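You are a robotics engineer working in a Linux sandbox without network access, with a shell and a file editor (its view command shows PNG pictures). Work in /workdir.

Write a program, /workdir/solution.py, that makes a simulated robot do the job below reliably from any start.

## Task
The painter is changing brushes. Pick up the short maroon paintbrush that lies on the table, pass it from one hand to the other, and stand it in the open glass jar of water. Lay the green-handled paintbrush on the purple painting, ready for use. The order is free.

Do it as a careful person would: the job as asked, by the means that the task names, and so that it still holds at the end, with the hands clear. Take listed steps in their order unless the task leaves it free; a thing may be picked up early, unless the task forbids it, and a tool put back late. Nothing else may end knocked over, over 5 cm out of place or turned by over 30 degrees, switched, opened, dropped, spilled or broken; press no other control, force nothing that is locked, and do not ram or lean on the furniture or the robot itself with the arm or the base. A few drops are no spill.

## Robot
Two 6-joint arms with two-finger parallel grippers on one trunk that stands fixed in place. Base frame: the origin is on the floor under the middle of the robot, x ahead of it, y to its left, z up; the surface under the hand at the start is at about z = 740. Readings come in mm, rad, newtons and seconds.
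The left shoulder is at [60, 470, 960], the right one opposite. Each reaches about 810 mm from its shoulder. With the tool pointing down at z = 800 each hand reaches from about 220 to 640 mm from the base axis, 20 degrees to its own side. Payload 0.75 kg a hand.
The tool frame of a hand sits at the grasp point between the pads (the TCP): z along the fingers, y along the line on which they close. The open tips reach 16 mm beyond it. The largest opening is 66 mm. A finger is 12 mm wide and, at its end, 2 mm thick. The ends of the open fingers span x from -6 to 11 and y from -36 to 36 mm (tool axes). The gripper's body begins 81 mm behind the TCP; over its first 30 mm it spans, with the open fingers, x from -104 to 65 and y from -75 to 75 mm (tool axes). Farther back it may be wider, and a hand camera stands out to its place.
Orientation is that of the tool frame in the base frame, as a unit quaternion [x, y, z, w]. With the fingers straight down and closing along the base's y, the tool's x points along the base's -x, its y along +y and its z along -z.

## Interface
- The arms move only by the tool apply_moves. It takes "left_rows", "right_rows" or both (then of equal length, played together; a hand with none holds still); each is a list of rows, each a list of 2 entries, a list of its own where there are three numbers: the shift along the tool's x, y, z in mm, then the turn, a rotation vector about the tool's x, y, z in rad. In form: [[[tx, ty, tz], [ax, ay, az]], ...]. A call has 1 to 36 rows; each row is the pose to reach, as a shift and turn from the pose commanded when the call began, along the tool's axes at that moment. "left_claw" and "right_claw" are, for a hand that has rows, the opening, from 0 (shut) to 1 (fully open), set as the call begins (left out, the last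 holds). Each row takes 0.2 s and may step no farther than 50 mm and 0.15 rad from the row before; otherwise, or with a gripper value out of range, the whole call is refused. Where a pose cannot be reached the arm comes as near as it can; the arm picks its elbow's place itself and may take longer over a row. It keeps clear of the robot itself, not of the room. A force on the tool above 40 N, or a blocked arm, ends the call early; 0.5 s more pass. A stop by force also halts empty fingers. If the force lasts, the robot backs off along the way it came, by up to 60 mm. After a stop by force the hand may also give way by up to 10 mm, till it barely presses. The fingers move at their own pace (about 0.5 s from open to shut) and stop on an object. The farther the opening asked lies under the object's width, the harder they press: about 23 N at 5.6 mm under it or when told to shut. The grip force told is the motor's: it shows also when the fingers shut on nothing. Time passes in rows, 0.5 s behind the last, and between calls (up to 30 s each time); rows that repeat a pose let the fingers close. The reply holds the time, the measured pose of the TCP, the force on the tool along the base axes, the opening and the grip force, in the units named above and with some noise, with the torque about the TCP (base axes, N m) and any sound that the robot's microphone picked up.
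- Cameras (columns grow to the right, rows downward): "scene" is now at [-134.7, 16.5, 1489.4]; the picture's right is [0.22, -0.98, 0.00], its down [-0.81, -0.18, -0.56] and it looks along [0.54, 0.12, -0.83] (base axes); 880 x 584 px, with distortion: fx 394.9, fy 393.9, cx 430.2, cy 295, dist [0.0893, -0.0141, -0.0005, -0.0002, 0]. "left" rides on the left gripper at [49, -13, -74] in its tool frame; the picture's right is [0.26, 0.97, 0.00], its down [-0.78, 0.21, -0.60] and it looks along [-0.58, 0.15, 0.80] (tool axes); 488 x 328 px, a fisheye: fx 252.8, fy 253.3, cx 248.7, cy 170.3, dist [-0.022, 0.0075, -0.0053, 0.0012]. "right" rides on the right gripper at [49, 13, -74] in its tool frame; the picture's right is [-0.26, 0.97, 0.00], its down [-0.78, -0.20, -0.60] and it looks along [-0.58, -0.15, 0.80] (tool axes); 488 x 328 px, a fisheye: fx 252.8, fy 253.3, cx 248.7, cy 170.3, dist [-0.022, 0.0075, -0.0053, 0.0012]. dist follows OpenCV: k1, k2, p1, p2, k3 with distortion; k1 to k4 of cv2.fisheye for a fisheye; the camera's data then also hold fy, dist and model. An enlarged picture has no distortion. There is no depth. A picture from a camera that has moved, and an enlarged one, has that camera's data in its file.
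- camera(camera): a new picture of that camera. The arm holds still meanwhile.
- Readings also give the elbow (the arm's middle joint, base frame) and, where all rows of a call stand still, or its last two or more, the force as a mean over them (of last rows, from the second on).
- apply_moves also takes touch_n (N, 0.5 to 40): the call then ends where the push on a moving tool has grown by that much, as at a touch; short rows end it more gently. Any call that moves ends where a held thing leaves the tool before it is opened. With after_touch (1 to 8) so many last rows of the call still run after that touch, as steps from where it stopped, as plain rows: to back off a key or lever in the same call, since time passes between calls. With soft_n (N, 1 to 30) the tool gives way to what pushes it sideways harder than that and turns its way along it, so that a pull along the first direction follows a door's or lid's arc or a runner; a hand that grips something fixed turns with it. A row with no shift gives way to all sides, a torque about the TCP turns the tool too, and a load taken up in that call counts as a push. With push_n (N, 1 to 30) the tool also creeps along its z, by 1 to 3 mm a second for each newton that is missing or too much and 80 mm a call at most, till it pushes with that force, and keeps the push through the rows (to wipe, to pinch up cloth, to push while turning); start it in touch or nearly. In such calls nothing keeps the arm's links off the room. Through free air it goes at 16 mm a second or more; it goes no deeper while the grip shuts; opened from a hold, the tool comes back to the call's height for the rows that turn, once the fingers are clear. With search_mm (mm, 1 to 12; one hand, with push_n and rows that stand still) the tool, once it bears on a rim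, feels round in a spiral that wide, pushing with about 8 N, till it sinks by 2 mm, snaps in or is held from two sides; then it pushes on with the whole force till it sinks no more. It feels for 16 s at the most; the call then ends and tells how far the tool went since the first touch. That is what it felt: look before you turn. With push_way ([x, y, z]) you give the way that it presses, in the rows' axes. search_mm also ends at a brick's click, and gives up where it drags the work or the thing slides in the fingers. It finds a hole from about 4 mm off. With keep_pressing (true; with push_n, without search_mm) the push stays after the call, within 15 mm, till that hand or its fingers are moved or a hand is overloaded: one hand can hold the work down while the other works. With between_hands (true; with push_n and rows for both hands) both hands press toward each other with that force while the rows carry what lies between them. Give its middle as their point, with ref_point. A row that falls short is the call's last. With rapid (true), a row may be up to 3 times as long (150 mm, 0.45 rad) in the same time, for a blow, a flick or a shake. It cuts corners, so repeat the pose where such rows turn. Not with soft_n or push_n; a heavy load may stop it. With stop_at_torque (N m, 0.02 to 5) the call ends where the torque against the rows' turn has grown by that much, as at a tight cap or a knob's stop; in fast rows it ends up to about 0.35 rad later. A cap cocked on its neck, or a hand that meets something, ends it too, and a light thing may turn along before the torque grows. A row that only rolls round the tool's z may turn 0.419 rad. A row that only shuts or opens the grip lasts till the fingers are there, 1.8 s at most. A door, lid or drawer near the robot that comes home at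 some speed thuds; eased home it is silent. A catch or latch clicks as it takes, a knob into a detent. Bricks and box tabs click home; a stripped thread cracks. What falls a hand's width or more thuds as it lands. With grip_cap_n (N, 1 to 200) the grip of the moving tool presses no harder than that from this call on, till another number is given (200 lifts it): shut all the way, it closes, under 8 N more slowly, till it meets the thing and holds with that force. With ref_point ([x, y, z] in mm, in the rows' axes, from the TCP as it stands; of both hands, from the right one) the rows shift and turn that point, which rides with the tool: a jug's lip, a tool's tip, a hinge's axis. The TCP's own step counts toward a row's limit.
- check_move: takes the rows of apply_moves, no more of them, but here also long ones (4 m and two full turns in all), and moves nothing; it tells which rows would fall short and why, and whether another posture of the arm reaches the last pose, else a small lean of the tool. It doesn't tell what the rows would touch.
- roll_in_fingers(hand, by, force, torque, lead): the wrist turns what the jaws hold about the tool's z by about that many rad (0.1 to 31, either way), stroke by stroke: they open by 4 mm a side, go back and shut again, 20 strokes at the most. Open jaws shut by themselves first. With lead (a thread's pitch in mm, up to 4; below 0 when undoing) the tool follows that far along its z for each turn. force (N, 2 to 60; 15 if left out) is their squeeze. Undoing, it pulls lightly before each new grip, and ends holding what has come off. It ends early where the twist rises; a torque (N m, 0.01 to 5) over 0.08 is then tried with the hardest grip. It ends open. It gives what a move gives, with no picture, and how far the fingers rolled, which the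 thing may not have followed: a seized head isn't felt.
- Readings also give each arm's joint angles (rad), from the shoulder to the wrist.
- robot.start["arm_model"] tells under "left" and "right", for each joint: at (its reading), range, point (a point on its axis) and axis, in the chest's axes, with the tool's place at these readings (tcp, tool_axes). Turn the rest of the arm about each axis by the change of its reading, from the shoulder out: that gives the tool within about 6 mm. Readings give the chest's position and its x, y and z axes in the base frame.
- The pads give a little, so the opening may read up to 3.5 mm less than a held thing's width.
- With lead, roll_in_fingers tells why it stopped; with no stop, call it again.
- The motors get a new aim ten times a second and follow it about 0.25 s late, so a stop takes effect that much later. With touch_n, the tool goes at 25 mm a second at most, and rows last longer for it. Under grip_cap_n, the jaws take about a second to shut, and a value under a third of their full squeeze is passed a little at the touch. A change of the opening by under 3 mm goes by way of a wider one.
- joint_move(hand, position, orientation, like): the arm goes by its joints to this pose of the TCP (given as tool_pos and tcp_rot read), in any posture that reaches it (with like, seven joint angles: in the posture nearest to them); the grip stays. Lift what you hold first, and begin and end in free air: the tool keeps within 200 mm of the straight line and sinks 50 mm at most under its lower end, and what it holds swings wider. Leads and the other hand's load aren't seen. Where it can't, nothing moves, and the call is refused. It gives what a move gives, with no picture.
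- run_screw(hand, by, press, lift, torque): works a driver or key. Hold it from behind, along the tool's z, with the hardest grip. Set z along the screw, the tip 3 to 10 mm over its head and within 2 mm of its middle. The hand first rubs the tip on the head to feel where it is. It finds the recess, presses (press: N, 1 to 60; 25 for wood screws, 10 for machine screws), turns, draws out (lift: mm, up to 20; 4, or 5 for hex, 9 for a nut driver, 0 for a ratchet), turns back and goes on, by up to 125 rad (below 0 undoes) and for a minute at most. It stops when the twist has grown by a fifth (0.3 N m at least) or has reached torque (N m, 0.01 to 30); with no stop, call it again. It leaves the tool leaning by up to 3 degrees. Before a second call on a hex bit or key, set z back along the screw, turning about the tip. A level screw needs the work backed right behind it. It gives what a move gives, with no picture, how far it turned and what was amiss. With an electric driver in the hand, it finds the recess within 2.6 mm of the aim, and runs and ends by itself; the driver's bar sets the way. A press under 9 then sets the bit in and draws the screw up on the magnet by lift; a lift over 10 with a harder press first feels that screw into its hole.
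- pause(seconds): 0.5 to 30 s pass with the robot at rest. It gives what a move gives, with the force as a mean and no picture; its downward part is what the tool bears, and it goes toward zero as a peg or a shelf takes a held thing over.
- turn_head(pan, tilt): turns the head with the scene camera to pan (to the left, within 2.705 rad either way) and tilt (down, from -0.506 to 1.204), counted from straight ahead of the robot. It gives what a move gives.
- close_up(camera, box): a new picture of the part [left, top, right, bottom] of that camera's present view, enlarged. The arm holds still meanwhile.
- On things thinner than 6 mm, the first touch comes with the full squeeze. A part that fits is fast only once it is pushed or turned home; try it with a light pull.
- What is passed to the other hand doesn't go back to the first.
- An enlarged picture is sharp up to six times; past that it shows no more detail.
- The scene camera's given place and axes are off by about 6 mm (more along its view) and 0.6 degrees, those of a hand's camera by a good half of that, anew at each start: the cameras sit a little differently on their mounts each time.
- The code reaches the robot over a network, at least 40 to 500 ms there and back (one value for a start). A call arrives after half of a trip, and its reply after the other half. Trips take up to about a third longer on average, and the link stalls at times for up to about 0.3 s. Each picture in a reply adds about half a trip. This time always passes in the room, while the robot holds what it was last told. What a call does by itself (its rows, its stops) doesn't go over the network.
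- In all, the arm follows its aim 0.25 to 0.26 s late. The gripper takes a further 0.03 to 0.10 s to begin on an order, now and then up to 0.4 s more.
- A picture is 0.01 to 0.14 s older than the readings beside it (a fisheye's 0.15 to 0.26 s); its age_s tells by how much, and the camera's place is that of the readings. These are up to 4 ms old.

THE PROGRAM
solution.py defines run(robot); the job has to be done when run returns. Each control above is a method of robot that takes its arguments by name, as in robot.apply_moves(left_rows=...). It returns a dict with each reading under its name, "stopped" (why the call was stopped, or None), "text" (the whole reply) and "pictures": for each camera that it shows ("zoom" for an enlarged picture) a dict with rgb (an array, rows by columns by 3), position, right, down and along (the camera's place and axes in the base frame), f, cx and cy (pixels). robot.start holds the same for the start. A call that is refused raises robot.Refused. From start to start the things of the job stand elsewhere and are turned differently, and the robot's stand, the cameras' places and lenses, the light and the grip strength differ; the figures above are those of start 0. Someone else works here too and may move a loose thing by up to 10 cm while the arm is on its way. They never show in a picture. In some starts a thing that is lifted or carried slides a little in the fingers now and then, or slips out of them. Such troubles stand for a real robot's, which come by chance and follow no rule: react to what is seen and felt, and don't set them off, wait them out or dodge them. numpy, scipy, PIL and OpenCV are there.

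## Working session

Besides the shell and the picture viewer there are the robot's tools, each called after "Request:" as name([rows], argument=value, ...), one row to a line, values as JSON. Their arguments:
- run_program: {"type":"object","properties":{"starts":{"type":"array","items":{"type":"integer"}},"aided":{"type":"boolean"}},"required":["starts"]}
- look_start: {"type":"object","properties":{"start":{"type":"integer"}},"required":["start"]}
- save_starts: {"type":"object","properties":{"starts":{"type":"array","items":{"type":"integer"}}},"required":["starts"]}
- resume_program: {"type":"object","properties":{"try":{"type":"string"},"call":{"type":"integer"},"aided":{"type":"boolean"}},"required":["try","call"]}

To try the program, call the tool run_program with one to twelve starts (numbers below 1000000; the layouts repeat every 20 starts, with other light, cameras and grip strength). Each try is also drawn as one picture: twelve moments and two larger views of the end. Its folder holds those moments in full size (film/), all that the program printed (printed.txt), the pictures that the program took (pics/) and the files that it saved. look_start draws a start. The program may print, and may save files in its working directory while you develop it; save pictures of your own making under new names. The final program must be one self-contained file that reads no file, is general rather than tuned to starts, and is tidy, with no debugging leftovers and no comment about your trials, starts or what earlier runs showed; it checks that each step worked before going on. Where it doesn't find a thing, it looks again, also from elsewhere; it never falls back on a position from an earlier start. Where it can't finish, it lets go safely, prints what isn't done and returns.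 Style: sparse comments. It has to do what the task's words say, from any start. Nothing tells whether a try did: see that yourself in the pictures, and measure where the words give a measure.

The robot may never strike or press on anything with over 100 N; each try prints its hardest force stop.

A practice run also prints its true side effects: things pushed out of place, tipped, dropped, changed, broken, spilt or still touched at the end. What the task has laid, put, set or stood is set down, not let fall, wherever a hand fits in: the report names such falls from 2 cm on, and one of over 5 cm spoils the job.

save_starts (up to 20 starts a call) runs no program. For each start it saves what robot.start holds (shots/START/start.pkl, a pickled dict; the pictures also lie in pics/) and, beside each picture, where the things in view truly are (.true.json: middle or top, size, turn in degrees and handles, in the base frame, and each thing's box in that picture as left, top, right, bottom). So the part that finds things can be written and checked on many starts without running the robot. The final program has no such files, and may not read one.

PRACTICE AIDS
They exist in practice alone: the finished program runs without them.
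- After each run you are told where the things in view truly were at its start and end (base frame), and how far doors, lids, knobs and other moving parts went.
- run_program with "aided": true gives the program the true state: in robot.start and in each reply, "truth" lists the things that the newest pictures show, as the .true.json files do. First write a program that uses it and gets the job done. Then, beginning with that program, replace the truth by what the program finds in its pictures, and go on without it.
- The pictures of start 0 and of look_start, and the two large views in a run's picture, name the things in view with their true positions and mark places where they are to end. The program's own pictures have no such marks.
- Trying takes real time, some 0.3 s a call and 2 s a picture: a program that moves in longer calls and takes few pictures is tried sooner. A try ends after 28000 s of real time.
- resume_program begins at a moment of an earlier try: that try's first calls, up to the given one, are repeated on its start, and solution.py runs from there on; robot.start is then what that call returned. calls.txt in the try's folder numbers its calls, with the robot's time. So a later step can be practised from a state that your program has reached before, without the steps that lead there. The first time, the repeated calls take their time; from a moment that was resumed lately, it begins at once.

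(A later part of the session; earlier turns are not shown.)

```bash
cd /workdir; cat dev/c_see.py
```

```text
Sighting = namedtuple("Sighting", "origin edges sides ends places")
JAR_RINGS = ((7, 26.1, -0.15), (0, 26.1, 0.45), (-6, 26.6, 0.1), (-11, 23.4, 0.2), (-20, 26.6, 0.2), (-31, 35.2, 0.2))


def ramp(values, low, high):
    return np.clip((values - low) / (high - low), 0, 1)


def radius(kind, along):
    return np.interp(along / kind.handle, *HANDLE_PROFILE) * kind.thickness / 2


def handle_likeness(view, kind, colours):
    tone = np.log((colours + 2) / view.white)
    hue = tone[..., kind.hue] - np.maximum(tone[..., kind.dark], tone[..., 2])
    return ramp(tone[..., kind.dark], -0.35, -0.8) * ramp(hue, -0.08, 0.22)


def ridge(likeness, inside, flank):
    """How much each pixel stands out from both of its neighbours at a distance along the row."""
    mean = cv2.blur(likeness, (inside | 1, 1))
    return np.maximum(mean - np.maximum(np.roll(mean, flank, 1), np.roll(mean, -flank, 1)), 0)


def strip(view, line, along, aside):
    """A grid of points round a line, in the plane that faces the camera."""
    normal = unit(np.cross(line.way, line.butt - view.origin))
    return line.butt + along[:, None, None] * line.way + aside[:, None] * normal


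def trace_line(view, kind, guess, reach):
    """The guess, shifted and turned across the line of sight till it runs along the handle."""
    along, aside = np.arange(0, kind.handle, 1.0), np.arange(-reach - 40, reach + 40.1, 0.5)
    grid = strip(view, guess, along, aside)
    colours, seen = view.sample(grid)
    likeness = handle_likeness(view, kind, cv2.blur(colours, (1, 5))) * seen
    score = ridge(likeness, int(1.4 * kind.thickness), int(2.4 * kind.thickness))
    rows = np.arange(len(along))
    offsets, slopes = np.arange(80, len(aside) - 80), np.arange(-44, 45, 1.5)
    columns = np.rint(offsets[:, None, None] + slopes[:, None] * np.linspace(-1, 1, len(rows))).astype(int)
    totals = score[rows, columns].mean(-1)
    first, last = grid[rows, peak(totals, columns)[1]][[0, -1]]
    return Brush(first, unit(last - first))


def ending(handle, beyond, way):
    """For each row of a strip, how sharply a run of handle gives way to what lies beyond it."""
    def run(values, first, last):
        return np.mean([np.roll(values, -way * k) for k in range(first, last)], 0)

    return (np.minimum(run(handle, -20, -4), run(beyond, 3, 19)) > 0.7) * (1 + run(beyond, 1, 9) - run(beyond, -8, 0))


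def trace(view, kind, guess, reach):
    """The rays to the outline and to the ends of a handle that lies within reach of a guess, or None."""
    line = trace_line(view, kind, guess, reach)
    along, aside = np.arange(-45, kind.handle + 45, 0.5), np.linspace(-1.2, 1.2, 97) * kind.thickness
    grid = strip(view, line, along, aside)
    colours, seen = view.sample(grid)
    seen = seen.all(1)
    core = np.sort(handle_likeness(view, kind, cv2.blur(colours, (3, 3)))[:, 36:61], 1)[:, -12:].mean(1) * seen
    shade = cv2.GaussianBlur(colours[..., kind.dark], (0, 0), 1.2, sigmaY=2) / view.white[kind.dark]
    slope = np.gradient(shade, axis=1) * np.sign(aside)
    fitting = np.exp(-(np.log(np.abs(aside + 1e-6) / radius(kind, along)[:, None]) / 0.8) ** 4)
    rows = np.arange(len(along))
    left, right = (slope * fitting)[:, :48].argmax(1), 49 + (slope * fitting)[:, 49:].argmax(1)
    inner = np.sort(shade[:, 36:61], 1)[:, 6]
    flanks = [shade[rows, np.clip(c, 0, 96)] for c in (left - 9, right + 9)]
    clear = [(core > 0.5) & (flank > 1.45 * inner + 0.07) for flank in flanks]
    if min(c.sum() for c in clear) < 60:
        return None
    edges = np.vstack([grid[rows, left][clear[0]], grid[rows, right][clear[1]]])
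    sides = np.repeat([-1, 1], [c.sum() for c in clear])
    bright = seen & (inner > 1.3 * np.median(inner[clear[0]]) + 0.08)
    ends = {}
    for place, way, beyond in ((0, -1, bright & (inner > 0.75 * np.minimum(*flanks))), (kind.handle, 1, bright)):
        sharpness = ending((clear[0] | clear[1]) & ~beyond, beyond, way) * (np.abs(along - place) < 32)
        if sharpness.any():
            ends[place] = unit(grid[sharpness.argmax(), 48] - view.origin)
    return Sighting(view.origin, unit(edges[::3] - view.origin), sides[::3],
                    np.reshape(list(ends.values()), (-1, 3)), np.array(list(ends)))


def passing(brush, origin, rays):
    """Where rays pass a brush: how far along it and how far beside it."""
    normals = np.cross(brush.way, rays)
    sines = length(normals)
    normals = normals / sines[:, None]
    return np.cross(rays, normals) @ (origin - brush.butt) / sines, normals @ (origin - brush.butt)


def misfit(kind, brush, sighting):
    along, beside = passing(brush, sighting.origin, sighting.edges)
    cosines = sighting.ends @ brush.way
    facing = (sighting.places > 0) * radius(kind, kind.handle) * cosines / np.sqrt(1 - cosines ** 2)
    ends = passing(brush, sighting.origin, sighting.ends)[0] - facing
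    return beside - sighting.sides * radius(kind, along), ends - sighting.places


def fit_brush(kind, sightings, prior, place_spread, way_spread):
    """The brush that best explains the sightings without straying far from the prior."""
    def brush(change):
        way = unit(prior.way + change[3:] * way_spread)
        return Brush(point_on(prior, kind.belly) + change[:3] * place_spread - kind.belly * way, way)

    def errors(change, slack):
        parts = [change]
        for sighting in sightings:
            beside, along = misfit(kind, brush(change), sighting)
            noise = slack * (0.1 + length(sighting.origin - prior.butt) / 2000)
            parts += [0.3 * np.arcsinh(beside / noise), 2 * np.arcsinh(along / noise / 16)]
        return np.concatenate(parts)

    change = np.zeros(6)
    for slack in (10, 3, 1):
        change = least_squares(errors, change, args=(slack,)).x
    return brush(change)


def agreement(kind, brush, sighting):
    """About the share of the handle's outline that was seen where it belongs."""
    beside, ends = misfit(kind, brush, sighting)
    along = passing(brush, sighting.origin, sighting.edges)[0]
    outline = np.exp(-(beside / (0.06 * kind.thickness)) ** 2) * (np.abs(along / kind.handle - 0.5) < 0.52)
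    left, right = (1.5 * outline[sighting.sides == side].sum() / kind.handle for side in (-1, 1))
    return 0.8 * np.sqrt(left * right) + 0.1 * np.sum(np.abs(ends) < 7)


def sight_brush(view, kind, guess, reach, place_spread, way_spread):
    """The agreement, the brush and its sighting, from one picture."""
    brush = guess
    for reach in (reach, 5):
        sighting = trace(view, kind, brush, reach)
        if sighting is None:
            return 0.0, None, None
        brush = fit_brush(kind, [sighting], guess, place_spread, way_spread)
    return agreement(kind, brush, sighting), brush, sighting


def find_mount(view, pose, opening):
    """How well the fingertips show, and where they tell that the hand's camera sits in the tool frame."""
    corners = np.array([[13.5, 8.8, -6], [9, -0.6, FINGER_TIP], [-1.8, 0, FINGER_TIP], [-5.6, 0, -6]]) + opening / 2 * EY
    shares = np.linspace(0.1, 0.9, 6)[:, None, None]
    outline = (corners[:-1] + shares * np.diff(corners, axis=0)).reshape(-1, 3)
    tangents = np.tile(np.diff(corners, axis=0), (len(shares), 1))
    outline = np.vstack([outline, outline * [1, -1, 1]]) @ pose[1].T + pose[0]
    tangents = np.vstack([tangents, tangents * [-1, 1, -1]]) @ pose[1].T
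    outward = unit(np.cross(outline - view.origin, tangents))
    offset = np.zeros(3)
    for span, gap in ((12, 1.3), (2.5, 0.7), (0.8, 0.5)):
        offsets = offset + box_points(*[(-span, span)] * 3, span / 8)
        points = outline - (offsets @ pose[1].T)[:, None]
        outer, inner = (view.sample(points + side * gap * outward)[0][..., 1] / view.white[1] for side in (1, -1))
        k = np.tanh(2 * (outer - inner)).sum(1).argmax()
        offset = offsets[k]
    return np.mean(ramp(outer[k] - inner[k], 0.05, 0.3)), pose[1].T @ (view.origin - pose[0]) + offset


def plane(middle, half, spacing, height):
    """A level grid of points; rows run along y and columns along x."""
    xs, ys = (c + np.arange(-h, h + 0.1, spacing) for c, h in zip(middle[:2], np.broadcast_to(half, 2)))
    return np.dstack([*np.meshgrid(xs, ys), np.full((len(ys), len(xs)), height)])


def correlate(image, kernel):
    return cv2.filter2D(image.astype(np.float32), -1, kernel.astype(np.float32), borderType=cv2.BORDER_CONSTANT)


def ring_scores(view, grid, size):
    """For each point of a level grid of 1 mm, how well a thin dark circle round it shows."""
    colours, seen = view.sample(grid)
    tone = cv2.GaussianBlur(np.log(colours.max(2) / view.white.max() + 0.1), (0, 0), 0.8)
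    xx, yy, xy = (cv2.Sobel(tone, -1, *order) / 4 for order in ((2, 0), (0, 2), (1, 1)))
    lines = (xx - yy + 2j * xy) * seen * (xx + yy > 0)
    lines /= np.abs(lines) + 0.03
    x, y, _ = plane((0, 0), 40, 1, 0).transpose(2, 0, 1)
    ring = np.exp(-(np.hypot(x, y) - size) ** 2)
    ring = ring / ring.sum() * np.exp(2j * np.arctan2(y, x))
    return correlate(lines.real, ring.real) + correlate(lines.imag, ring.imag)


def peak(scores, grid):
    return scores.max(), grid[np.unravel_index(scores.argmax(), scores.shape)]


def best(options):
    return max(options, key=lambda option: option[0])


def find_jar(view, middle, half, height_errors=(0,)):
    """How well the jar's glass rings show at best, and the middle of its mouth."""
    options = []
    for error in height_errors:
        grid = plane(middle, half, 1, RIM_Z + error)
        scores = sum(weight * ring_scores(view, grid + rise * EZ, size) for rise, size, weight in JAR_RINGS)
        tone = np.log(cv2.blur(view.sample(grid)[0], (25, 25)) / view.white + 0.02)
        colourless = ramp(np.ptp(tone, axis=2), 0.7, 0.4) * ramp(tone[..., 1], -1.8, -1.3)
        options.append(peak(scores * colourless, grid))
    return best(options)


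def find_painting(view, middle, half):
    """How well the painting's two purple bands show at best, and the painting."""
    grid = plane(middle, half, 2, PAINTING_Z)
    colours, seen = view.sample(grid)
    red, green, blue = np.log(cv2.blur(colours, (5, 5))[::3, ::3] / view.white + 0.02).transpose(2, 0, 1)
    purple = (ramp(blue - green, 0.0, 0.07) * ramp(np.abs(red - green - 0.03), 0.16, 0.1)
              * ramp(np.abs(green + 0.4), 0.45, 0.3) * seen[::3, ::3])
    options = []
    for yaw in np.radians(range(0, 180, 3)):
        axes = turn(EZ, yaw).T[:2]
        outside = np.abs(plane((0, 0), 264, 6, 0) @ axes.T) - PAINTING_SIZE / 2
        bands, border = (outside.max(2) < 0) & (outside[..., 0] > -95), np.abs(outside.max(2) - 13) < 13
        score, centre = peak(correlate(purple, bands / bands.sum() - border / border.sum()), grid[::3, ::3])
        options.append((score, Painting(centre, axes)))
    return best(options)


def find_lying(view, kind, middle, half, looseness=0.1, doubted=()):
    """The best agreement with a brush that lies on the table, and that brush; doubted places count less."""
    grid = plane(middle, half, 2, TABLE_Z + kind.thickness / 2)
    colours, seen = view.sample(grid)
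    disc = cv2.getStructuringElement(cv2.MORPH_ELLIPSE, (int(1.2 * kind.thickness) | 1,) * 2)
    ground = cv2.morphologyEx(colours[..., kind.dark], cv2.MORPH_CLOSE, disc) / view.white[kind.dark]
    thin = cv2.blur(handle_likeness(view, kind, colours) * ramp(ground, 0.35, 0.6) * seen, (3, 3))
    offsets = plane((0, 0), 90, 2, 0)
    ways = np.array([turn(EZ, yaw) @ EX for yaw in np.radians(range(0, 180, 5))])
    kernels = [(np.abs(offsets @ way) < 0.4 * kind.handle) & (length(across(offsets, way)) < 2.5) for way in ways]
    lines = np.array([correlate(thin, kernel / kernel.sum()) for kernel in kernels])
    strengths, headings = lines.max(0), ways[lines.argmax(0)]
    options = []
    for _ in range(10):
        centre, way = peak(strengths, grid)[1], peak(strengths, headings)[1]
        beside, distance = length(across(grid - centre, way)), length(grid - centre)
        strengths[(beside < 25) & (distance < 120)] = 0
        weights = thin * (beside < 6) * (distance < kind.handle / 2 + 10)
        centre = centre + np.average((grid - centre) @ way, weights=weights + 1e-12) * way
        for sense, place in itertools.product((1, -1), (0.35, 0.7)):
            guess = Brush(centre - sense * place * kind.handle * way, sense * way)
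            score, brush, _ = sight_brush(view, kind, guess, 12, [40, 40, 4 * looseness], [0.3, 0.3, 0.05 * looseness])
            options.append((score * 0.75 ** sum(length(centre - place) < 60 for place in doubted), brush))
        if best(options)[0] > 0.75:
            break
    return best(options)


def shows_standing(view, jar):
    """Whether the maroon handle shows, rising out of the jar's mouth."""
    for heading, lean in itertools.product(np.radians(range(0, 360, 45)), (0.2, 0.45)):
        way = turn(EZ, heading) @ turn(EY, lean) @ -EZ
        score, brush, _ = sight_brush(view, MAROON, Brush(jar - 95 * way, way), 25, 12, 0.15)
        if score > BRUSH_SEEN and brush.way[2] < -0.75 and off_line(jar, brush) < RIM_RADIUS + 8:
            return True
    return False
```

```bash
cd /workdir; cat dev/b_arm.py dev/d_plan.py
```

```text
def hand_points(opening):
    """Points all over the gripper and wrist, in the tool frame."""
    parts = [box_points((-22, 22), (-75, 75), (-104, -77)), box_points((38, 64), (-24, 24), (-94, -72)),
             box_points((-112, -60), (-22, 22), (-134, -86), 26), box_points((-36, 36), (-34, 34), (-230, -110), 36)]
    for z, side in itertools.product(range(16, -76, -13), (-1, 1)):
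        wide, thick = np.interp(z, [-55, 16], [27, 6]), np.interp(z, [-45, 16], [26, 2])
        parts.append(box_points((-wide, wide), (side * opening / 2, side * (opening / 2 + thick)), (z, z), 27))
    return np.vstack(parts)


def blend(start, end, step=25.0, angle=0.1):
    """Poses along the straight way from one pose to another, without the first."""
    (p, r), (q, s) = start, end
    twist = turn_vector(r.T @ s)
    count = int(np.ceil(max(length(q - p) / step, length(twist) / angle, 1)))
    return [(p + (q - p) * t, r @ turn(twist, t)) for t in np.arange(1, count + 1) / count]


class Arm:
    """One arm: the pose last commanded (aim), the readings last taken, its camera and the brush it holds."""

    def __init__(self, robot, side):
        self.robot, self.side = robot, side
        self.linkage = Linkage(robot.start["arm_model"][side], robot.start["chest position"])
        self.outward = np.sign(self.linkage.shoulder[1])
        self.read(robot.start)
        self.aim, self.parked = self.pose, False
        self.kind = self.held = None
        self.lens = View(robot.start["pictures"][side])
        self.lens_trust, self.lens.origin = find_mount(self.lens, self.pose, self.width)
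        self.lens.axes = self.lens.axes @ self.rotation

    def read(self, reply):
        self.position = np.array(reply[self.side + "_tool_pos"], float)
        self.rotation = Rotation.from_quat(reply[self.side + "_tcp_rot"]).as_matrix()
        self.pose = self.position, self.rotation
        self.width = reply[self.side + "_grip_width"]
        self.force = np.array(reply[self.side + "_force"], float)
        self.angles = self.linkage.from_reading(reply[self.side + "_joint angles"])

    def look(self, points=None, margin=20):
        """A picture from the hand's camera, enlarged round some points if they are given."""
        if points is None:
            view = View(self.robot.camera(camera=self.side)["pictures"][self.side])
            if self.width > MAX_OPENING - 2:
                self.lens_trust, self.lens.origin = best([find_mount(view, self.pose, self.width),
                                                          (self.lens_trust, self.lens.origin)])
        else:
            box = self.lens.box((points - self.position) @ self.rotation, margin)
            view = View(self.robot.close_up(camera=self.side, box=box)["pictures"]["zoom"])
        view.origin = self.position + self.rotation @ self.lens.origin
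        return view

    def check_hold(self):
        """Make sure of the brush in the fingers, and follow it if it has slid."""
        expected = from_hand(self.held, self.pose)
        score, brush, _ = sight_brush(self.look(), self.kind, expected, 8, 5, 0.06)
        if self.width < 2 and score < 0.2:
            name, self.kind, self.held = self.kind.name, None, None
            raise Setback(f"the {name} is not in the {self.side} hand")
        if score > 0.3 and length(point_on(brush, [0, 200]) - point_on(expected, [0, 200])).max() > 15:
            self.held = into_hand(brush, self.pose)

    def outline(self, opening):
        """Points all over the hand and what it holds, in the tool frame."""
        load = [point_on(self.held, np.linspace(0, self.kind.length, 11))] if self.held else []
        return np.vstack([hand_points(opening), *load])

    def play(self, poses, opening=None):
        self.parked = False
        for first in range(0, len(poses), 36):
            batch = poses[first:first + 36]
            p, r = self.aim
            order = {self.side + "_rows": [[(r.T @ (q - p)).tolist(), turn_vector(r.T @ s).tolist()] for q, s in batch]}
            if opening is not None:
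                order[self.side + "_claw"] = float(np.clip(opening / MAX_OPENING, 0, 1))
            reply = self.robot.apply_moves(**order)
            self.read(reply)
            self.aim = batch[-1]
            if reply["stopped"] or "out of reach" in reply["text"]:
                self.aim = self.pose
                raise Setback(f"the {self.side} arm was stopped: {reply['stopped'] or 'out of reach'}")

    def rest(self):
        for _ in range(6):
            before = self.position
            self.read(self.robot.pause(seconds=0.5))
            if length(self.position - before) < 1.2:
                break
        if length(self.position - self.aim[0]) > 60:
            self.aim = self.pose
            raise Setback(f"the {self.side} arm did not get where it was sent")

    def glide(self, position, rotation, step=25.0, opening=None):
        pose = self.within_reach(position, rotation, 3), rotation
        self.play(blend(self.aim, pose, step) + [pose], opening)
        self.rest()

    def steer(self, place, rotation, tolerance=3.0, step=15.0, point=0 * EX):
        """Move so that by the readings, which trail the aim, a point of the tool comes to a place."""
        for _ in range(3):
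            lag = placed(point, self.aim) - placed(point, self.pose)
            self.glide(place + lag - rotation @ point, rotation, step)
            if length(placed(point, self.pose) - place) < tolerance:
                break

    def swing(self, position, rotation, opening=None):
        """Go straight to a pose while the wrist joints turn evenly, which keeps them within their limits."""
        position = self.within_reach(position, rotation)
        postures = self.linkage.postures(position, rotation)
        if not postures:
            raise Setback(f"the {self.side} arm has no posture for {np.round(position)}")
        self.follow(self.linkage.route(self.angles, postures[0]) + [(position, rotation)], opening)

    def follow(self, stations, opening=None):
        poses = [self.aim]
        for pose in stations + stations[-1:]:
            poses += blend(poses[-1], pose, 45, 0.145)
        self.play(poses, opening)
        self.rest()

    def climb(self, pose, angles, height):
        """Poses straight up to a height, with their joint angles; the tool turns only where the wrist needs it."""
        (p, r), path = pose, []
        for z in np.linspace(p[2], height, int(np.ceil(max(height - p[2], 0) / 20)) + 1)[1:]:
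            place = self.within_reach(level(p) + z * EZ, r, 5)
            near = [q for q in self.linkage.postures(place, r) if np.abs(q - angles).max() < 0.5]
            angles = near[0] if near else self.linkage.shifted(angles, place)
            place, r = self.linkage.forward(angles)
            path.append(((place, r), angles))
        return path

    def rise(self, height):
        path = self.climb(self.aim, self.angles, height)
        if path:
            self.follow([pose for pose, _ in path])

    def travel(self, position, rotation, height=TRAVEL_Z, opening=None):
        """Go up, across and down to a pose."""
        end = self.within_reach(position, rotation, 5), rotation
        postures = self.linkage.postures(*end)
        if not postures:
            raise Setback(f"the {self.side} arm has no posture for {np.round(position)}")
        self.rise(height)
        down = [(end, postures[0]), *self.climb(end, postures[0], height)][::-1]
        self.follow(self.linkage.route(self.angles, down[0][1]) + [pose for pose, _ in down], opening)

    def set_fingers(self, opening):
        self.play([self.aim] * 3, opening)

    def let_go(self, opening, retreat):
        self.set_fingers(self.width + 10)
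        self.kind = self.held = None
        self.set_fingers(opening)
        self.glide(self.aim[0] + retreat, self.aim[1], 10)

    def within_reach(self, position, rotation, slack=12.0):
        """The place drawn back toward the shoulder as far as the arm needs."""
        back = unit(level(self.linkage.shoulder - position + rotation[:, 2] * self.linkage.hand))
        for distance in range(0, 400, 2):
            if self.linkage.slack(position + distance * back, rotation) >= slack:
                break
        return position + distance * back

    def can_follow(self, poses):
        """Whether the joints can run on through these poses without a limit or a jump."""
        angles = self.angles
        for pose in poses:
            postures = [q for q in self.linkage.postures(*pose) if np.abs(q - angles).max() < 0.7]
            if not postures:
                return False
            angles = postures[0]
        return True

    def has_play(self, position, rotation):
        """Whether the hand can back away from this pose with its wrist well bent and far from its limits."""
        near, far = (self.linkage.postures(position - back * rotation[:, 2], rotation, 0.2) for back in (0, 90))
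        return bool(near and far and min(abs(near[0][4]), abs(far[0][4])) > 0.35 and abs(near[0][3]) < 2.2
                    and np.abs(near[0] - far[0]).max() < 0.9)

    def park(self):
        if not self.parked:
            self.rise(TRAVEL_Z)
            position, rotation = self.linkage.shoulder + [240, 0, 130], frame(-EX, -EZ)
            self.swing(position, rotation, MAX_OPENING)
            # An absolute move, so that the aim is known exactly again.
            like = self.linkage.to_reading(self.linkage.postures(position, rotation)[0])
            with suppress(self.robot.Refused):
                self.read(self.robot.joint_move(hand=self.side, position=position.tolist(), like=like,
                                                orientation=Rotation.from_matrix(rotation).as_quat().tolist()))
            self.parked = True

    def feel_down(self, expected, step=3.0):
        """Go down in small steps till the hand no longer follows, then ease off; tells whether it touched."""
        heights = [self.position[2]]
        while heights[-1] > expected - 20 and self.aim[0][2] > heights[-1] - 30:
            p, r = self.aim
            self.play([(p - step * EZ, r)] * 2)
            heights.append(self.position[2])
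            # Friction also stalls the arm, until it has got going.
            stalled = len(heights) > 2 and heights[-3] - heights[-1] < 0.6 * step
            if self.force[2] > 16 or (stalled and heights[-1] < min(heights[0] - 5, expected + 14)):
                self.play([(p + 1.5 * step * EZ, r)] * 2)
                return True
        return False


class Surroundings:
    """What the planners keep clear of: the robot's own stand, the jar, and what a picture shows on the table."""

    def __init__(self, view, jar, jar_top):
        self.view, self.jar, self.jar_top = view, jar, jar_top

    def room(self, points):
        plate = np.maximum(points[:, 0] - PLATE_X, points[:, 2] - PLATE_Z)
        turret = np.hypot(points[:, 0] - 60, np.abs(points[:, 1]) - 470) - 85
        if self.jar is None:
            return np.min([plate, turret])
        girth = np.interp(points[:, 2], [RIM_Z, RIM_Z + 1], [JAR_RADIUS, JAR_RADIUS + 0.5 * (self.jar_top - RIM_Z)])
        jar = np.maximum(length(level(points - self.jar)) - girth, points[:, 2] - self.jar_top) - 10
        return np.min([plate, turret, jar])

    def clutter(self, points):
        """The share of these places that is not plain, light table."""
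        colours, seen = self.view.sample(points[None])
        return np.mean(ramp((colours / self.view.white).min(-1) * seen, 0.55, 0.35))


def cheapest_first(options):
    return sorted(options, key=lambda option: option[0])


def grip_rotation(way, lean, slant, sense=1):
    """A tool that closes across a level brush: leaning round it, and slanting toward its bristles."""
    down = turn(way, lean) @ unit(across(-EZ, way))
    return frame(sense * way, down * np.cos(slant) + way * np.sin(slant))


def holding_pose(held, brush, lean):
    """The pose that holds a brush in a given level place, leaning round it."""
    rotation = grip_rotation(brush.way, lean, 0) @ frame(held.way, across(EZ, held.way)).T
    return brush.butt - rotation @ held.butt, rotation


def following(pose, before, after):
    """The pose that is to a brush as it was before the brush shifted."""
    rotation = turn(np.cross(before.way, after.way), 1)
    return after.butt + rotation @ (pose[0] - before.butt), rotation @ pose[1]


def plan_grasps(arm, kind, brush, around, for_standing=False):
    """Poses for lifting a lying brush, the best first, each with its cost."""
    shape = hand_points(kind.thickness + 18)
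    beside = np.outer([-22, -17, -12, 12, 17, 22], np.cross(EZ, brush.way))
    leans, slants = np.radians(range(-32, 33, 8)), np.radians(range(0 if for_standing else -40, 41, 10))
    middle, senses, makeshifts = (70, [1], []) if for_standing else (kind.belly, [1, -1], [-50, -85])
    options = []
    for shift, sense in itertools.product([0, 12, -14] + makeshifts, senses):
        spot = point_on(brush, middle + shift)
        spot_cost = abs(shift) / 50 + 3 * (shift in makeshifts) + 2 * around.clutter(spot + beside)
        for lean, slant in itertools.product(leans, slants):
            rotation = grip_rotation(unit(level(brush.way)), lean, slant, sense)
            pose = spot - (FINGER_TIP - kind.thickness / 2) * rotation[:, 2], rotation
            slack = arm.linkage.slack(*pose)
            postures = slack > 10 and arm.linkage.postures(*pose, 0.15)
            if not postures or abs(postures[0][3]) > 1.6:
                continue
            points = placed(shape, pose)
            room = around.room(points)
            if room > 4 and points[shape[:, 2] < -70, 2].min() > TABLE_Z + 22:
                options.append((spot_cost + 3 * abs(lean) + 1.5 * abs(slant) + 3 * slant ** 2 + 0.05 * max(28 - room, 0)
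                                + 0.03 * max(25 - slack, 0) + 0.08 * abs(postures[0][5])
                                + 2 * max(0.35 - abs(postures[0][4]), 0), pose))
    return cheapest_first(options)


def plan_hover(arm, kind, brush, rotation, height):
    """A pose from which the hand's camera has a lying brush in full view."""
    for turned in (frame(level(rotation[:, 0]), -EZ), rotation, frame(arm.linkage.shoulder - brush.butt, -EZ)):
        above = level(point_on(brush, kind.handle / 2) + 70 * turned[:, 0] - 150 * turned[:, 2]) + height * EZ
        position = arm.within_reach(np.maximum(above, [PLATE_X + 50, -np.inf, 0]), turned)
        if arm.linkage.postures(position, turned):
            break
    return position, turned


def painting_margin(points, painting):
    return (PAINTING_SIZE / 2 - np.abs((points - painting.centre) @ painting.axes.T)).min()


def plan_layings(arm, middles, cost_of, around):
    """Poses that lay the held brush down with its middle at one of some places, the best first."""
    shape = arm.outline(35)
    options = []
    for heading, middle in itertools.product(np.radians(range(0, 360, 15)), middles):
        way = turn(EZ, heading) @ EX
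        brush = Brush(middle + arm.kind.thickness / 2 * EZ - arm.kind.length / 2 * way, way)
        options.append((cost_of(brush), brush))
    poses = []
    for (cost, brush), lean in itertools.product(options, np.radians([0, 12, -12, 24, -24])):
        if np.isfinite(cost):
            pose = holding_pose(arm.held, brush, lean)
            if arm.linkage.slack(*pose) > 10:
                poses.append((cost + 2.5 * abs(lean) + 0.2 * length(turn_vector(arm.rotation.T @ pose[1])), pose))
    return (pose for _, pose in cheapest_first(poses)
            if arm.linkage.postures(*pose, 0.15) and around.room(placed(shape, pose)) > 20)


def taking_pose(brush, rotation):
    return point_on(brush, TAKE_AT) - TAKE_DEPTH * rotation[:, 2], rotation


def plan_handover(giver, taker, around, failed):
    """Poses of giver and taker, with wrists well bent and light table behind the brush in the taker's view, or None."""
    shape = hand_points(TAKE_OPENING)
    side = taker.outward
    options = []
    for x, y, z, heading, lean, slant in itertools.product(
            (420, 480, 540), range(-120, 121, 60), (880, 915), np.radians(range(-60, 46, 15)),
            np.radians(range(0, 61, 15)), (TAKE_SLANT, 0.1)):
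        way = turn(EZ, side * heading) @ EX
        brush = Brush(np.array([x, side * y, z]) - MAROON.belly * way, way)
        taking = taking_pose(brush, grip_rotation(way, -side * lean, slant))
        if taker.linkage.slack(*taking) < 30:
            continue
        cost = (abs(x - 480) / 300 + abs(y - 40) / 300 + (z - 880) / 100 + abs(heading) / 2 + abs(lean - 0.4) / 2
                + 2 * (TAKE_SLANT - slant) + sum(length(taking[0] - place) < 70 for place in failed))
        for spread in np.radians([90, 105, 120, 135]):
            giving = holding_pose(giver.held, brush, side * (spread - lean))
            if giver.linkage.slack(*giving) > 25:
                options.append((cost + (spread - 1.75) ** 2, brush, giving, taking))
    choice, lowest = None, np.inf
    for cost, brush, giving, taking in cheapest_first(options):
        if cost < lowest and giver.has_play(*giving) and taker.has_play(*taking):
            bodies = [placed(shape, pose) for pose in (giving, taking)]
            gap = cKDTree(bodies[0]).query(bodies[1])[0].min()
            eye = placed(taker.lens.origin, taking)
            rays = np.vstack([point_on(brush, np.arange(-20, 110, 10)) + y * taking[1][:, 1] for y in (-15, 0, 15)]) - eye
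            backdrop = eye + rays * (TABLE_Z - eye[2]) / np.minimum(rays[:, 2:], -1)
            room = around.room(np.vstack([*bodies, point_on(brush, np.arange(0, 201, 20))]))
            cost += max(38 - gap, 0) / 8 + 6 * around.clutter(backdrop) + max(60 - room, 0) / 30
            if gap > 18 and room > 30 and cost < lowest:
                choice, lowest = (giving, taking), cost
    return choice


def dipping_pose(arm, held, jar, height, lean):
    """The pose with the brush's tip at a height and its line through the jar's mouth, leaning toward the arm."""
    tip = level(jar) + height * EZ + (RIM_Z - height) * np.tan(lean) * unit(level(jar - arm.linkage.shoulder))
    roll, pitch = -np.arctan2(held.way[1], held.way[0]), np.arcsin(held.way[2]) - lean
    position = tip
    for _ in range(3):
        position = tip - arm.linkage.radial(position, pitch, roll) @ point_on(held, MAROON.length)
    return position, arm.linkage.radial(position, pitch, roll)


def plan_lean(arm, held, jar):
    """The least lean of the brush with which the arm reaches into the jar, or None."""
    for slack, lean in itertools.product((20, 5), np.radians([0, 5, 10, 14])):
        if all(arm.linkage.slack(*dipping_pose(arm, held, jar, z, lean)) > slack for z in (RIM_Z + 25, JAR_FLOOR_Z)):
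            return lean
    return None


def plan_viewpoint(helper, holder, jar, known_views):
    """A pose from which the free hand sees jar and brush crosswise to other views, and a pose to come in from."""
    shape = hand_points(MAX_OPENING)
    load = np.vstack([holder.outline(MAX_OPENING), box_points((0, 0), (0, 0), (-450, -230))])
    busy = cKDTree(np.vstack([placed(load, holder.pose) + lift * EZ for lift in range(-140, 51, 38)]))
    options = []
    for azimuth, pitch, distance in itertools.product(np.radians(range(-20, 161, 10)), (0.9, 1.15, 1.35), (200, 250)):
        way = turn(EZ, -helper.outward * azimuth) @ EX
        rotation = frame(-way, way * np.cos(pitch) - EZ * np.sin(pitch))
        position = jar + 35 * EZ - rotation @ [-0.3 * distance, 0, distance]
        entry = helper.within_reach(position - 70 * way, rotation)
        if helper.linkage.slack(position, rotation) < 12 or entry[0] < 100:
            continue
        postures = [helper.linkage.postures(place, rotation, 0.15) for place in (position, entry)]
        gap = min(busy.query(placed(shape, (place, rotation)))[0].min() for place in (position, entry))
        if all(postures) and np.abs(postures[0][0] - postures[1][0]).max() < 0.8 and gap > 50:
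            sameness = sum(weight * (way @ unit(level(jar - origin))) ** 2 for weight, origin in known_views)
            options.append((sameness + abs(pitch - 1.15) / 2 + (distance - 200) / 400 + max(75 - gap, 0) / 100
                            + abs(postures[0][0][3]) / 20, position, entry, rotation))
    if not options:
        raise Setback(f"the {helper.side} hand has no view of the jar")
    return cheapest_first(options)[0][1:]
```

```bash
cd /workdir; sed -n 1,330p dev/e_job.py
```

```text
class Job:
    def __init__(self, robot):
        self.robot = robot
        self.arms = [Arm(robot, "left"), Arm(robot, "right")]
        self.table = self.jar = self.painting = self.receiver = None
        self.in_work = GREEN
        self.setbacks = {GREEN: 0, MAROON: 0}
        self.delivered, self.confirmed = set(), set()
        self.handover_places, self.doubted_places = [], []

    def other(self, arm):
        return self.arms[arm is self.arms[0]]

    def surroundings(self):
        return Surroundings(self.table, self.jar, RIM_Z + 100 * (MAROON in self.delivered))

    def close_up(self, points, margin):
        return View(self.robot.close_up(camera="scene", box=self.table.wide.box(points, margin))["pictures"]["zoom"])

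    def look_around(self, middle, half):
        return self.close_up(level(middle) + box_points((-half, half), (-half, half), (TABLE_Z, RIM_Z), half), 0)

    def survey(self):
        """Clear the view and picture the table."""
        for arm in self.arms:
            arm.park()
        self.robot.turn_head(pan=0.0, tilt=0.92)
        self.table = Mosaic(View(self.robot.camera(camera="scene")["pictures"]["scene"]), [])
        self.table.parts = [self.look_around(TABLE_MIDDLE + y * EY, 310) for y in (-290, 290)]
        score, jar = find_jar(self.table, TABLE_MIDDLE, TABLE_HALF)
        self.jar = jar if score > JAR_SEEN else self.jar

    def green_lies_on_painting(self):
        painting = self.search("painting", find_painting, PAINTING_SEEN)
        return painting_margin(point_on(self.search_brush(GREEN), [0, GREEN.handle]), painting) > 0

    def maroon_stands_in_jar(self):
        scope = self.jar + box_points((-90, 90), (-90, 90), (-40, 120), 180)
        if shows_standing(self.close_up(scope, 0), self.jar):
            return True
        self.take_viewpoint(self.receiver, [(1, self.table.origin)])
        view = self.other(self.receiver).look()
        self.withdraw(self.other(self.receiver))
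        score, jar = find_jar(view, self.jar, 90, (-8, 0, 8))
        return score > JAR_SEEN and shows_standing(view, jar)

    def search(self, name, find, enough):
        """Find a thing in the survey, or else from above with each hand in turn."""
        score, thing = find(self.table, TABLE_MIDDLE, TABLE_HALF)
        if score > enough:
            return thing
        for arm in self.arms:
            for x, y in ((300, 300), (300, 570), (300, 60), (520, 150), (560, 450)):
                middle = np.array([x, arm.outward * y, TRAVEL_Z])
                rotation = arm.linkage.radial(middle, 1.9 if x < 400 else 1.5)
                arm.travel(middle, rotation, opening=MAX_OPENING)
                score, thing = find(arm.look(), middle, 300)
                if score > enough:
                    break
            arm.park()
            if score > enough:
                return thing
        self.setbacks[self.in_work] += 2
        raise Setback(f"the {name} is nowhere to be seen")

    def search_brush(self, kind):
        def find(view, middle, half):
            return find_lying(view, kind, middle, half, doubted=self.doubted_places)

        return self.search(kind.name, find, BRUSH_SEEN)

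    def jar_has_moved(self):
        score, jar = find_jar(self.look_around(self.jar, 150), self.jar, 170)
        moved = score > JAR_SEEN and length(jar - self.jar) > 8
        self.jar = jar if moved else self.jar
        return moved

    def fetch(self, kind):
        """Pick a brush up with a hand that can go on with it, or else lay it where that becomes possible."""
        if self.jar is None:
            self.jar = self.search("jar", find_jar, JAR_SEEN)
        brush = self.search_brush(kind)
        passed = kind is MAROON and self.receiver is not None
        allowed = [self.receiver] if passed else self.arms
        if kind is GREEN:
            self.painting = self.search("painting", find_painting, PAINTING_SEEN)
            fit = [arm for arm in allowed if length(level(self.painting.centre - arm.linkage.shoulder)) < 790]
        else:
            taken = into_hand(Brush(0 * EX, EX), taking_pose(Brush(0 * EX, EX), grip_rotation(EX, 0, TAKE_SLANT)))
            fit = [arm for arm in allowed if passed or plan_lean(self.other(arm), taken, self.jar) is not None]
        for arms, direct in ((fit, True), (allowed, False)):
            options = [(cost, arm) for arm in arms
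                       for cost, _ in plan_grasps(arm, kind, brush, self.surroundings(), passed and direct)[:1]]
            if options:
                arm = cheapest_first(options)[0][1]
                self.doubted_places.append(point_on(brush, kind.handle / 2))
                self.pick(arm, kind, brush, passed and direct)
                self.doubted_places.pop()
                if direct:
                    return
                self.put_aside(arm, passed)
                raise Setback(f"the {kind.name} lay awkwardly and was laid down anew")
        raise Setback(f"the {kind.name} lies out of reach")

    def pick(self, arm, kind, brush, for_standing):
        expected, planned = self.hover(arm, kind, brush, for_standing)
        grasp, opening = planned, kind.thickness + 18
        for _ in range(3):
            arm.steer(level(grasp[0]) + (planned[0][2] + 24) * EZ, grasp[1])
            score, brush, _ = sight_brush(arm.look(), kind, expected, 28, [15, 15, 2], [0.1, 0.1, 0.03])
            if score < BRUSH_SEEN or length(point_on(brush, kind.belly) - point_on(expected, kind.belly)) > 35:
                raise Setback(f"the {kind.name} is not under the hand")
            grasp = following(planned, expected, brush)
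            if length(level(grasp[0] - arm.position)) < 4 and abs(arm.rotation[:, 1] @ brush.way) < 0.1:
                break
        arm.glide(arm.aim[0] + level(grasp[0] - arm.position), arm.aim[1], opening=opening)
        if not arm.feel_down(grasp[0][2]):
            raise Setback("the fingers did not meet the table")
        # A leaning hand stands on one finger, and has to sink as the fingers close.
        sink = (opening - kind.thickness) / 2 * abs(arm.rotation[2, 1])
        arm.set_fingers(kind.thickness + 6)
        if sink > 1:
            p, r = arm.aim
            arm.play([(p - (sink + press) * EZ, r) for press in (0, 4, 4, 4, 4, 0, 0)])
        arm.set_fingers(0)
        if not 0.45 < arm.width / kind.thickness < 1.15:
            raise Setback(f"the fingers closed to {arm.width} mm, which is not the {kind.name}")
        arm.kind, arm.held = kind, into_hand(brush, grasp)
        arm.steer(arm.position + CARRY_HEIGHT * EZ, arm.aim[1], 10, 10)
        arm.check_hold()

    def hover(self, arm, kind, brush, for_standing):
        """Find the brush from the hand and bring the hand over it; gives the brush and the grasp."""
        around = self.surroundings()
        height = around.jar_top + 65
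        for _ in range(3):
            grasps = plan_grasps(arm, kind, brush, around, for_standing)
            if not grasps:
                break
            arm.travel(*plan_hover(arm, kind, brush, grasps[0][1][1], height), opening=MAX_OPENING)
            self.jar_has_moved()
            view, expected = arm.look(), brush
            score, brush = find_lying(view, kind, point_on(expected, kind.handle / 2), 210, 1)
            if score < BRUSH_SEEN:
                raise Setback(f"the {arm.side} hand does not see the {kind.name}")
            score, jar = find_jar(view, self.jar, 75, (-8, 0, 8))
            around = Surroundings(view, jar if score > JAR_SEEN else self.jar, around.jar_top)
            grasps = plan_grasps(arm, kind, brush, around, for_standing)
            if grasps and length(brush.butt - expected.butt) < 60:
                position, rotation = grasps[0][1]
                self.carry(arm, (arm.within_reach(level(position) + height * EZ, rotation), rotation))
                arm.glide(position + 45 * EZ, rotation, opening=40)
                return brush, (position, rotation)
        raise Setback(f"the {kind.name} has shifted out of the {arm.side} hand's reach")

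    def carry(self, arm, pose):
        """Go to a pose the short way if that is free, else over the top."""
        load, path, around = arm.outline(arm.width), blend(arm.aim, pose), self.surroundings()
        rooms = [around.room(placed(load, station)) for station in (arm.aim, *path)]
        if arm.can_follow(path) and min(rooms) > min(rooms[0], rooms[-1], 15) - 5:
            arm.glide(*pose, 20)
        else:
            arm.travel(*pose, around.jar_top + TRAVEL_Z - RIM_Z)

    def lay(self, arm, pose):
        arm.check_hold()
        arm.steer(pose[0] + 16 * EZ, pose[1], 5)
        if not arm.feel_down(pose[0][2]):
            raise Setback(f"the {arm.kind.name} met nothing to lie on")
        arm.let_go(35, 60 * EZ)

    def put_aside(self, arm, for_standing=False):
        """Lay the held brush on a free part of the table, if need be so that this hand can take it for standing."""
        around, kind = self.surroundings(), arm.kind

        def cost_of(brush):
            bed = point_on(brush, np.linspace(-20, kind.length + 20, 12)) + np.array([[[-25]], [[0]], [[25]]]) * np.cross(EZ, brush.way)
            return 12 * around.clutter(bed.reshape(-1, 3)) + length(level(bed[1, 6]) - [380, 0, 0]) / 150

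        middles = box_points((320, 520), (0, arm.outward * 300), (TABLE_Z, TABLE_Z), 60)
        for pose in itertools.islice(plan_layings(arm, middles, cost_of, around), 150):
            if not for_standing or plan_grasps(arm, kind, from_hand(arm.held, pose), around, True):
                arm.travel(pose[0] + CARRY_HEIGHT * EZ, pose[1], TRAVEL_Z + 50)
                return self.lay(arm, pose)
        raise Setback(f"there is no place to lay the {kind.name}")

    def lay_on_painting(self, arm):
        score, painting = find_painting(self.look_around(TABLE_MIDDLE, 420), TABLE_MIDDLE, TABLE_HALF)
        if score < PAINTING_SEEN:
            painting = self.painting

        def cost_of(brush):
            margin = painting_margin(point_on(brush, [0, GREEN.length]), painting)
            aside = length(level(point_on(brush, GREEN.length / 2) - painting.centre))
            return aside / 80 + 0.05 * max(50 - margin, 0) if margin > 15 else np.inf

        offsets = box_points((-120, 120), (-90, 90), (0, 0), 30)[:, :2]
        pose = next(plan_layings(arm, painting.centre + offsets @ painting.axes, cost_of, self.surroundings()), None)
        if pose is None:
            self.put_aside(arm)
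            raise Setback(f"the {arm.side} arm does not reach the painting")
        self.carry(arm, (pose[0] + (CARRY_HEIGHT + 8) * EZ, pose[1]))
        score, now = find_painting(self.look_around(painting.centre, 300), painting.centre, 330)
        if score > PAINTING_SEEN and length(now.centre - painting.centre) > 15:
            self.painting = now
            raise Setback("the painting has shifted")
        self.lay(arm, pose)
        self.delivered.add(GREEN)

    def hand_over(self, giver):
        taker = self.other(giver)
        self.jar_has_moved()
        plan = plan_handover(giver, taker, self.surroundings(), self.handover_places)
        if plan is None:
            self.put_aside(giver)
            raise Setback("the grip left no room for the other hand, so the brush was laid down anew")
        giving, taking = plan
        self.handover_places.append(taking[0])
        giver.travel(*giving)
        giver.check_hold()
        brush = from_hand(giver.held, giver.pose)
        taking = following(taking, from_hand(giver.held, giving), brush)
        taker.travel(taking[0] - 80 * taking[1][:, 2], taking[1], opening=MAX_OPENING)
        view, reach, spread = taker.look(), 45, 15
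        for back in (35, 0, 0, 0, 0, 0):
            score, seen, _ = sight_brush(view, MAROON, brush, reach, spread, spread / 150)
            if score < BRUSH_SEEN:
                raise Setback(f"the {taker.side} hand does not see the brush held out to it")
            taking, brush = taking_pose(seen, following(taking, brush, seen)[1] if back else taking[1]), seen
            if (np.abs(taker.rotation.T @ (taking[0] - taker.position)) < [7, 4, 2.5]).all():
                break
            taker.set_fingers(TAKE_OPENING)
            taker.steer(taking[0] - back * taking[1][:, 2], taking[1], 2 + back / 10)
            view, reach, spread = taker.look(point_on(brush, [-25, 100])), 18, 8
        else:
            raise Setback(f"the {taker.side} hand did not come round the brush")
        taker.set_fingers(0)
        if not 3.5 < taker.width < 9:
            raise Setback(f"the {taker.side} fingers closed to {taker.width} mm, which is no sure hold")
        taker.kind, taker.held, self.receiver = MAROON, into_hand(brush, taking_pose(brush, taker.rotation)), taker
        giver.let_go(35, -70 * giver.aim[1][:, 2])
        giver.park()
        taker.rest()
        taker.check_hold()

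    def stand_in_jar(self, arm):
        self.jar_has_moved()
        lean = plan_lean(arm, arm.held, self.jar)
        if lean is None:
            raise Setback(f"the {arm.side} arm does not reach the jar")
        self.delivered.add(MAROON)
        position, rotation = dipping_pose(arm, arm.held, self.jar, RIM_Z + 45, lean)
        arm.travel(position, rotation, position[2] + 40)
        arm.check_hold()
        self.take_viewpoint(arm, [(1, self.table.origin)])
        for height, tolerance in ((RIM_Z + 22, 7), (RIM_Z - 25, 11)):
            for _ in range(4):
                brush = self.sight_over_jar(arm)
                if off_line(self.jar, brush) < tolerance and abs(point_on(brush, MAROON.length)[2] - height) < 15:
                    break
                if height < RIM_Z and off_line(self.jar, brush) > RIM_RADIUS:
                    raise Setback("the brush has missed the jar's mouth")
                self.dip(arm, height, lean)
            else:
                raise Setback("the brush does not come over the jar's mouth")
            self.dip(arm, height - 50, lean)
        bottom = dipping_pose(arm, arm.held, self.jar, JAR_FLOOR_Z, lean)[0][2]
        arm.feel_down(bottom)
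        if arm.position[2] > bottom + 18:
            raise Setback("the brush does not go down to the jar's bottom")
        arm.let_go(MAX_OPENING, 70 * EZ - 45 * arm.aim[1][:, 2])
        self.withdraw(self.other(arm))
        arm.rise(TRAVEL_Z + 40)

    def dip(self, arm, height, lean):
        """Bring the brush's tip to a height on its way into the jar, allowing for the arm's sag."""
        tip, sag = point_on(arm.held, MAROON.length), arm.aim[1][2, 2] - arm.rotation[2, 2]
        wanted, raised = (dipping_pose(arm, arm.held, self.jar, height, angle) for angle in (lean, lean + sag))
        arm.steer(placed(tip, wanted), raised[1], 4, 8, tip)

    def take_viewpoint(self, holder, known_views):
        helper = self.other(holder)
        position, entry, rotation = plan_viewpoint(helper, holder, self.jar, known_views)
        self.withdraw(helper)
        helper.swing(entry, rotation)
        helper.glide(position, rotation)

    def sight_over_jar(self, arm):
        """Locate the held brush relative to the jar from two sides."""
        helper = self.other(arm)
        arm.rest()
        guess = from_hand(arm.held, arm.pose)
        scope = np.array([guess.butt, self.jar - 50 * EZ])
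        sightings = self.sight_with_jar(self.close_up(scope, 30), guess, [0], 10)
        for _ in range(3):
            sightings += self.sight_with_jar(helper.look(scope, 45), guess, range(-16, 17, 8), 45)
            if len(sightings) > 1:
                brush = fit_brush(MAROON, sightings, guess, 12, 0.1)
                arm.held = into_hand(brush, arm.pose)
                return brush
            if self.jar_has_moved():
                raise Setback("the jar has shifted")
            self.take_viewpoint(arm, [(1, sighting.origin) for sighting in sightings] + [(0.8, helper.position)])
        raise Setback("brush and jar cannot be seen together from two sides")

    def sight_with_jar(self, view, guess, height_errors, camera_error):
        """The brush's sighting, if any, with the camera shifted so that it sees the jar in its known place."""
        jar_score, jar = find_jar(view, self.jar, 90, height_errors)
        score, _, sighting = sight_brush(view, MAROON, guess, 40, 15, 0.1)
        if jar_score < JAR_SEEN or score < BRUSH_SEEN or length(jar - self.jar) > camera_error:
            return []
        return [sighting._replace(origin=sighting.origin + self.jar - jar)]

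    def withdraw(self, arm):
        """Take an empty hand back from whatever it is at, and park it."""
        if not arm.parked:
            position, rotation = arm.aim
            pose = arm.within_reach(position - 60 * rotation[:, 2], rotation), rotation
            arm.set_fingers(max(arm.width, 35))
            if arm.can_follow(blend(arm.aim, pose)):
                arm.glide(*pose, 15)
            arm.park()

    def recover(self):
        for arm in sorted(self.arms, key=lambda arm: bool(arm.held)):
            arm.rest()
            if arm.held:
                with suppress(Setback):
```

```bash
cd /workdir; sed -n '331,$p' dev/e_job.py
```

```text
                    arm.check_hold()
            if not arm.held:
                self.withdraw(arm)

    def take_next(self):
        """Check what has been put in place and take up the next brush; tells whether there was one."""
        self.survey()
        for kind, is_in_place in ((GREEN, self.green_lies_on_painting), (MAROON, self.maroon_stands_in_jar)):
            if self.setbacks[kind] >= PATIENCE:
                continue
            self.in_work = kind
            self.confirmed.discard(kind)
            if kind not in self.delivered:
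                self.fetch(kind)
                return True
            if not is_in_place():
                self.delivered.remove(kind)
                raise Setback(f"the {kind.name} is not in its place")
            self.confirmed.add(kind)
        return False

    def step(self):
        """Do the next stage of the job; tells whether there was one."""
        arm = next((arm for arm in self.arms if arm.held), None)
        if arm is None:
            return self.take_next()
        if self.setbacks[arm.kind] >= PATIENCE:
            self.put_aside(arm)
        elif arm.kind is GREEN:
            self.lay_on_painting(arm)
        elif arm is self.receiver:
            self.stand_in_jar(arm)
        else:
            self.hand_over(arm)
        return True

    def run(self):
        upset = False
        while sum(self.setbacks.values()) < 2 * PATIENCE + 6:
            try:
                if upset:
                    self.recover()
                upset = False
                if not self.step():
                    break
            except (Setback, self.robot.Refused) as setback:
                print("Setback:", setback)
                self.setbacks[self.in_work] += 1
                upset = True
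        for kind, place in ((GREEN, "lying on the painting"), (MAROON, "standing in the jar")):
            if kind in self.confirmed:
                print(f"Done: the {kind.name} is {place}.")
            else:
                print(f"Not done: the {kind.name} was not seen {place}.")


def run(robot):
    Job(robot).run()
```

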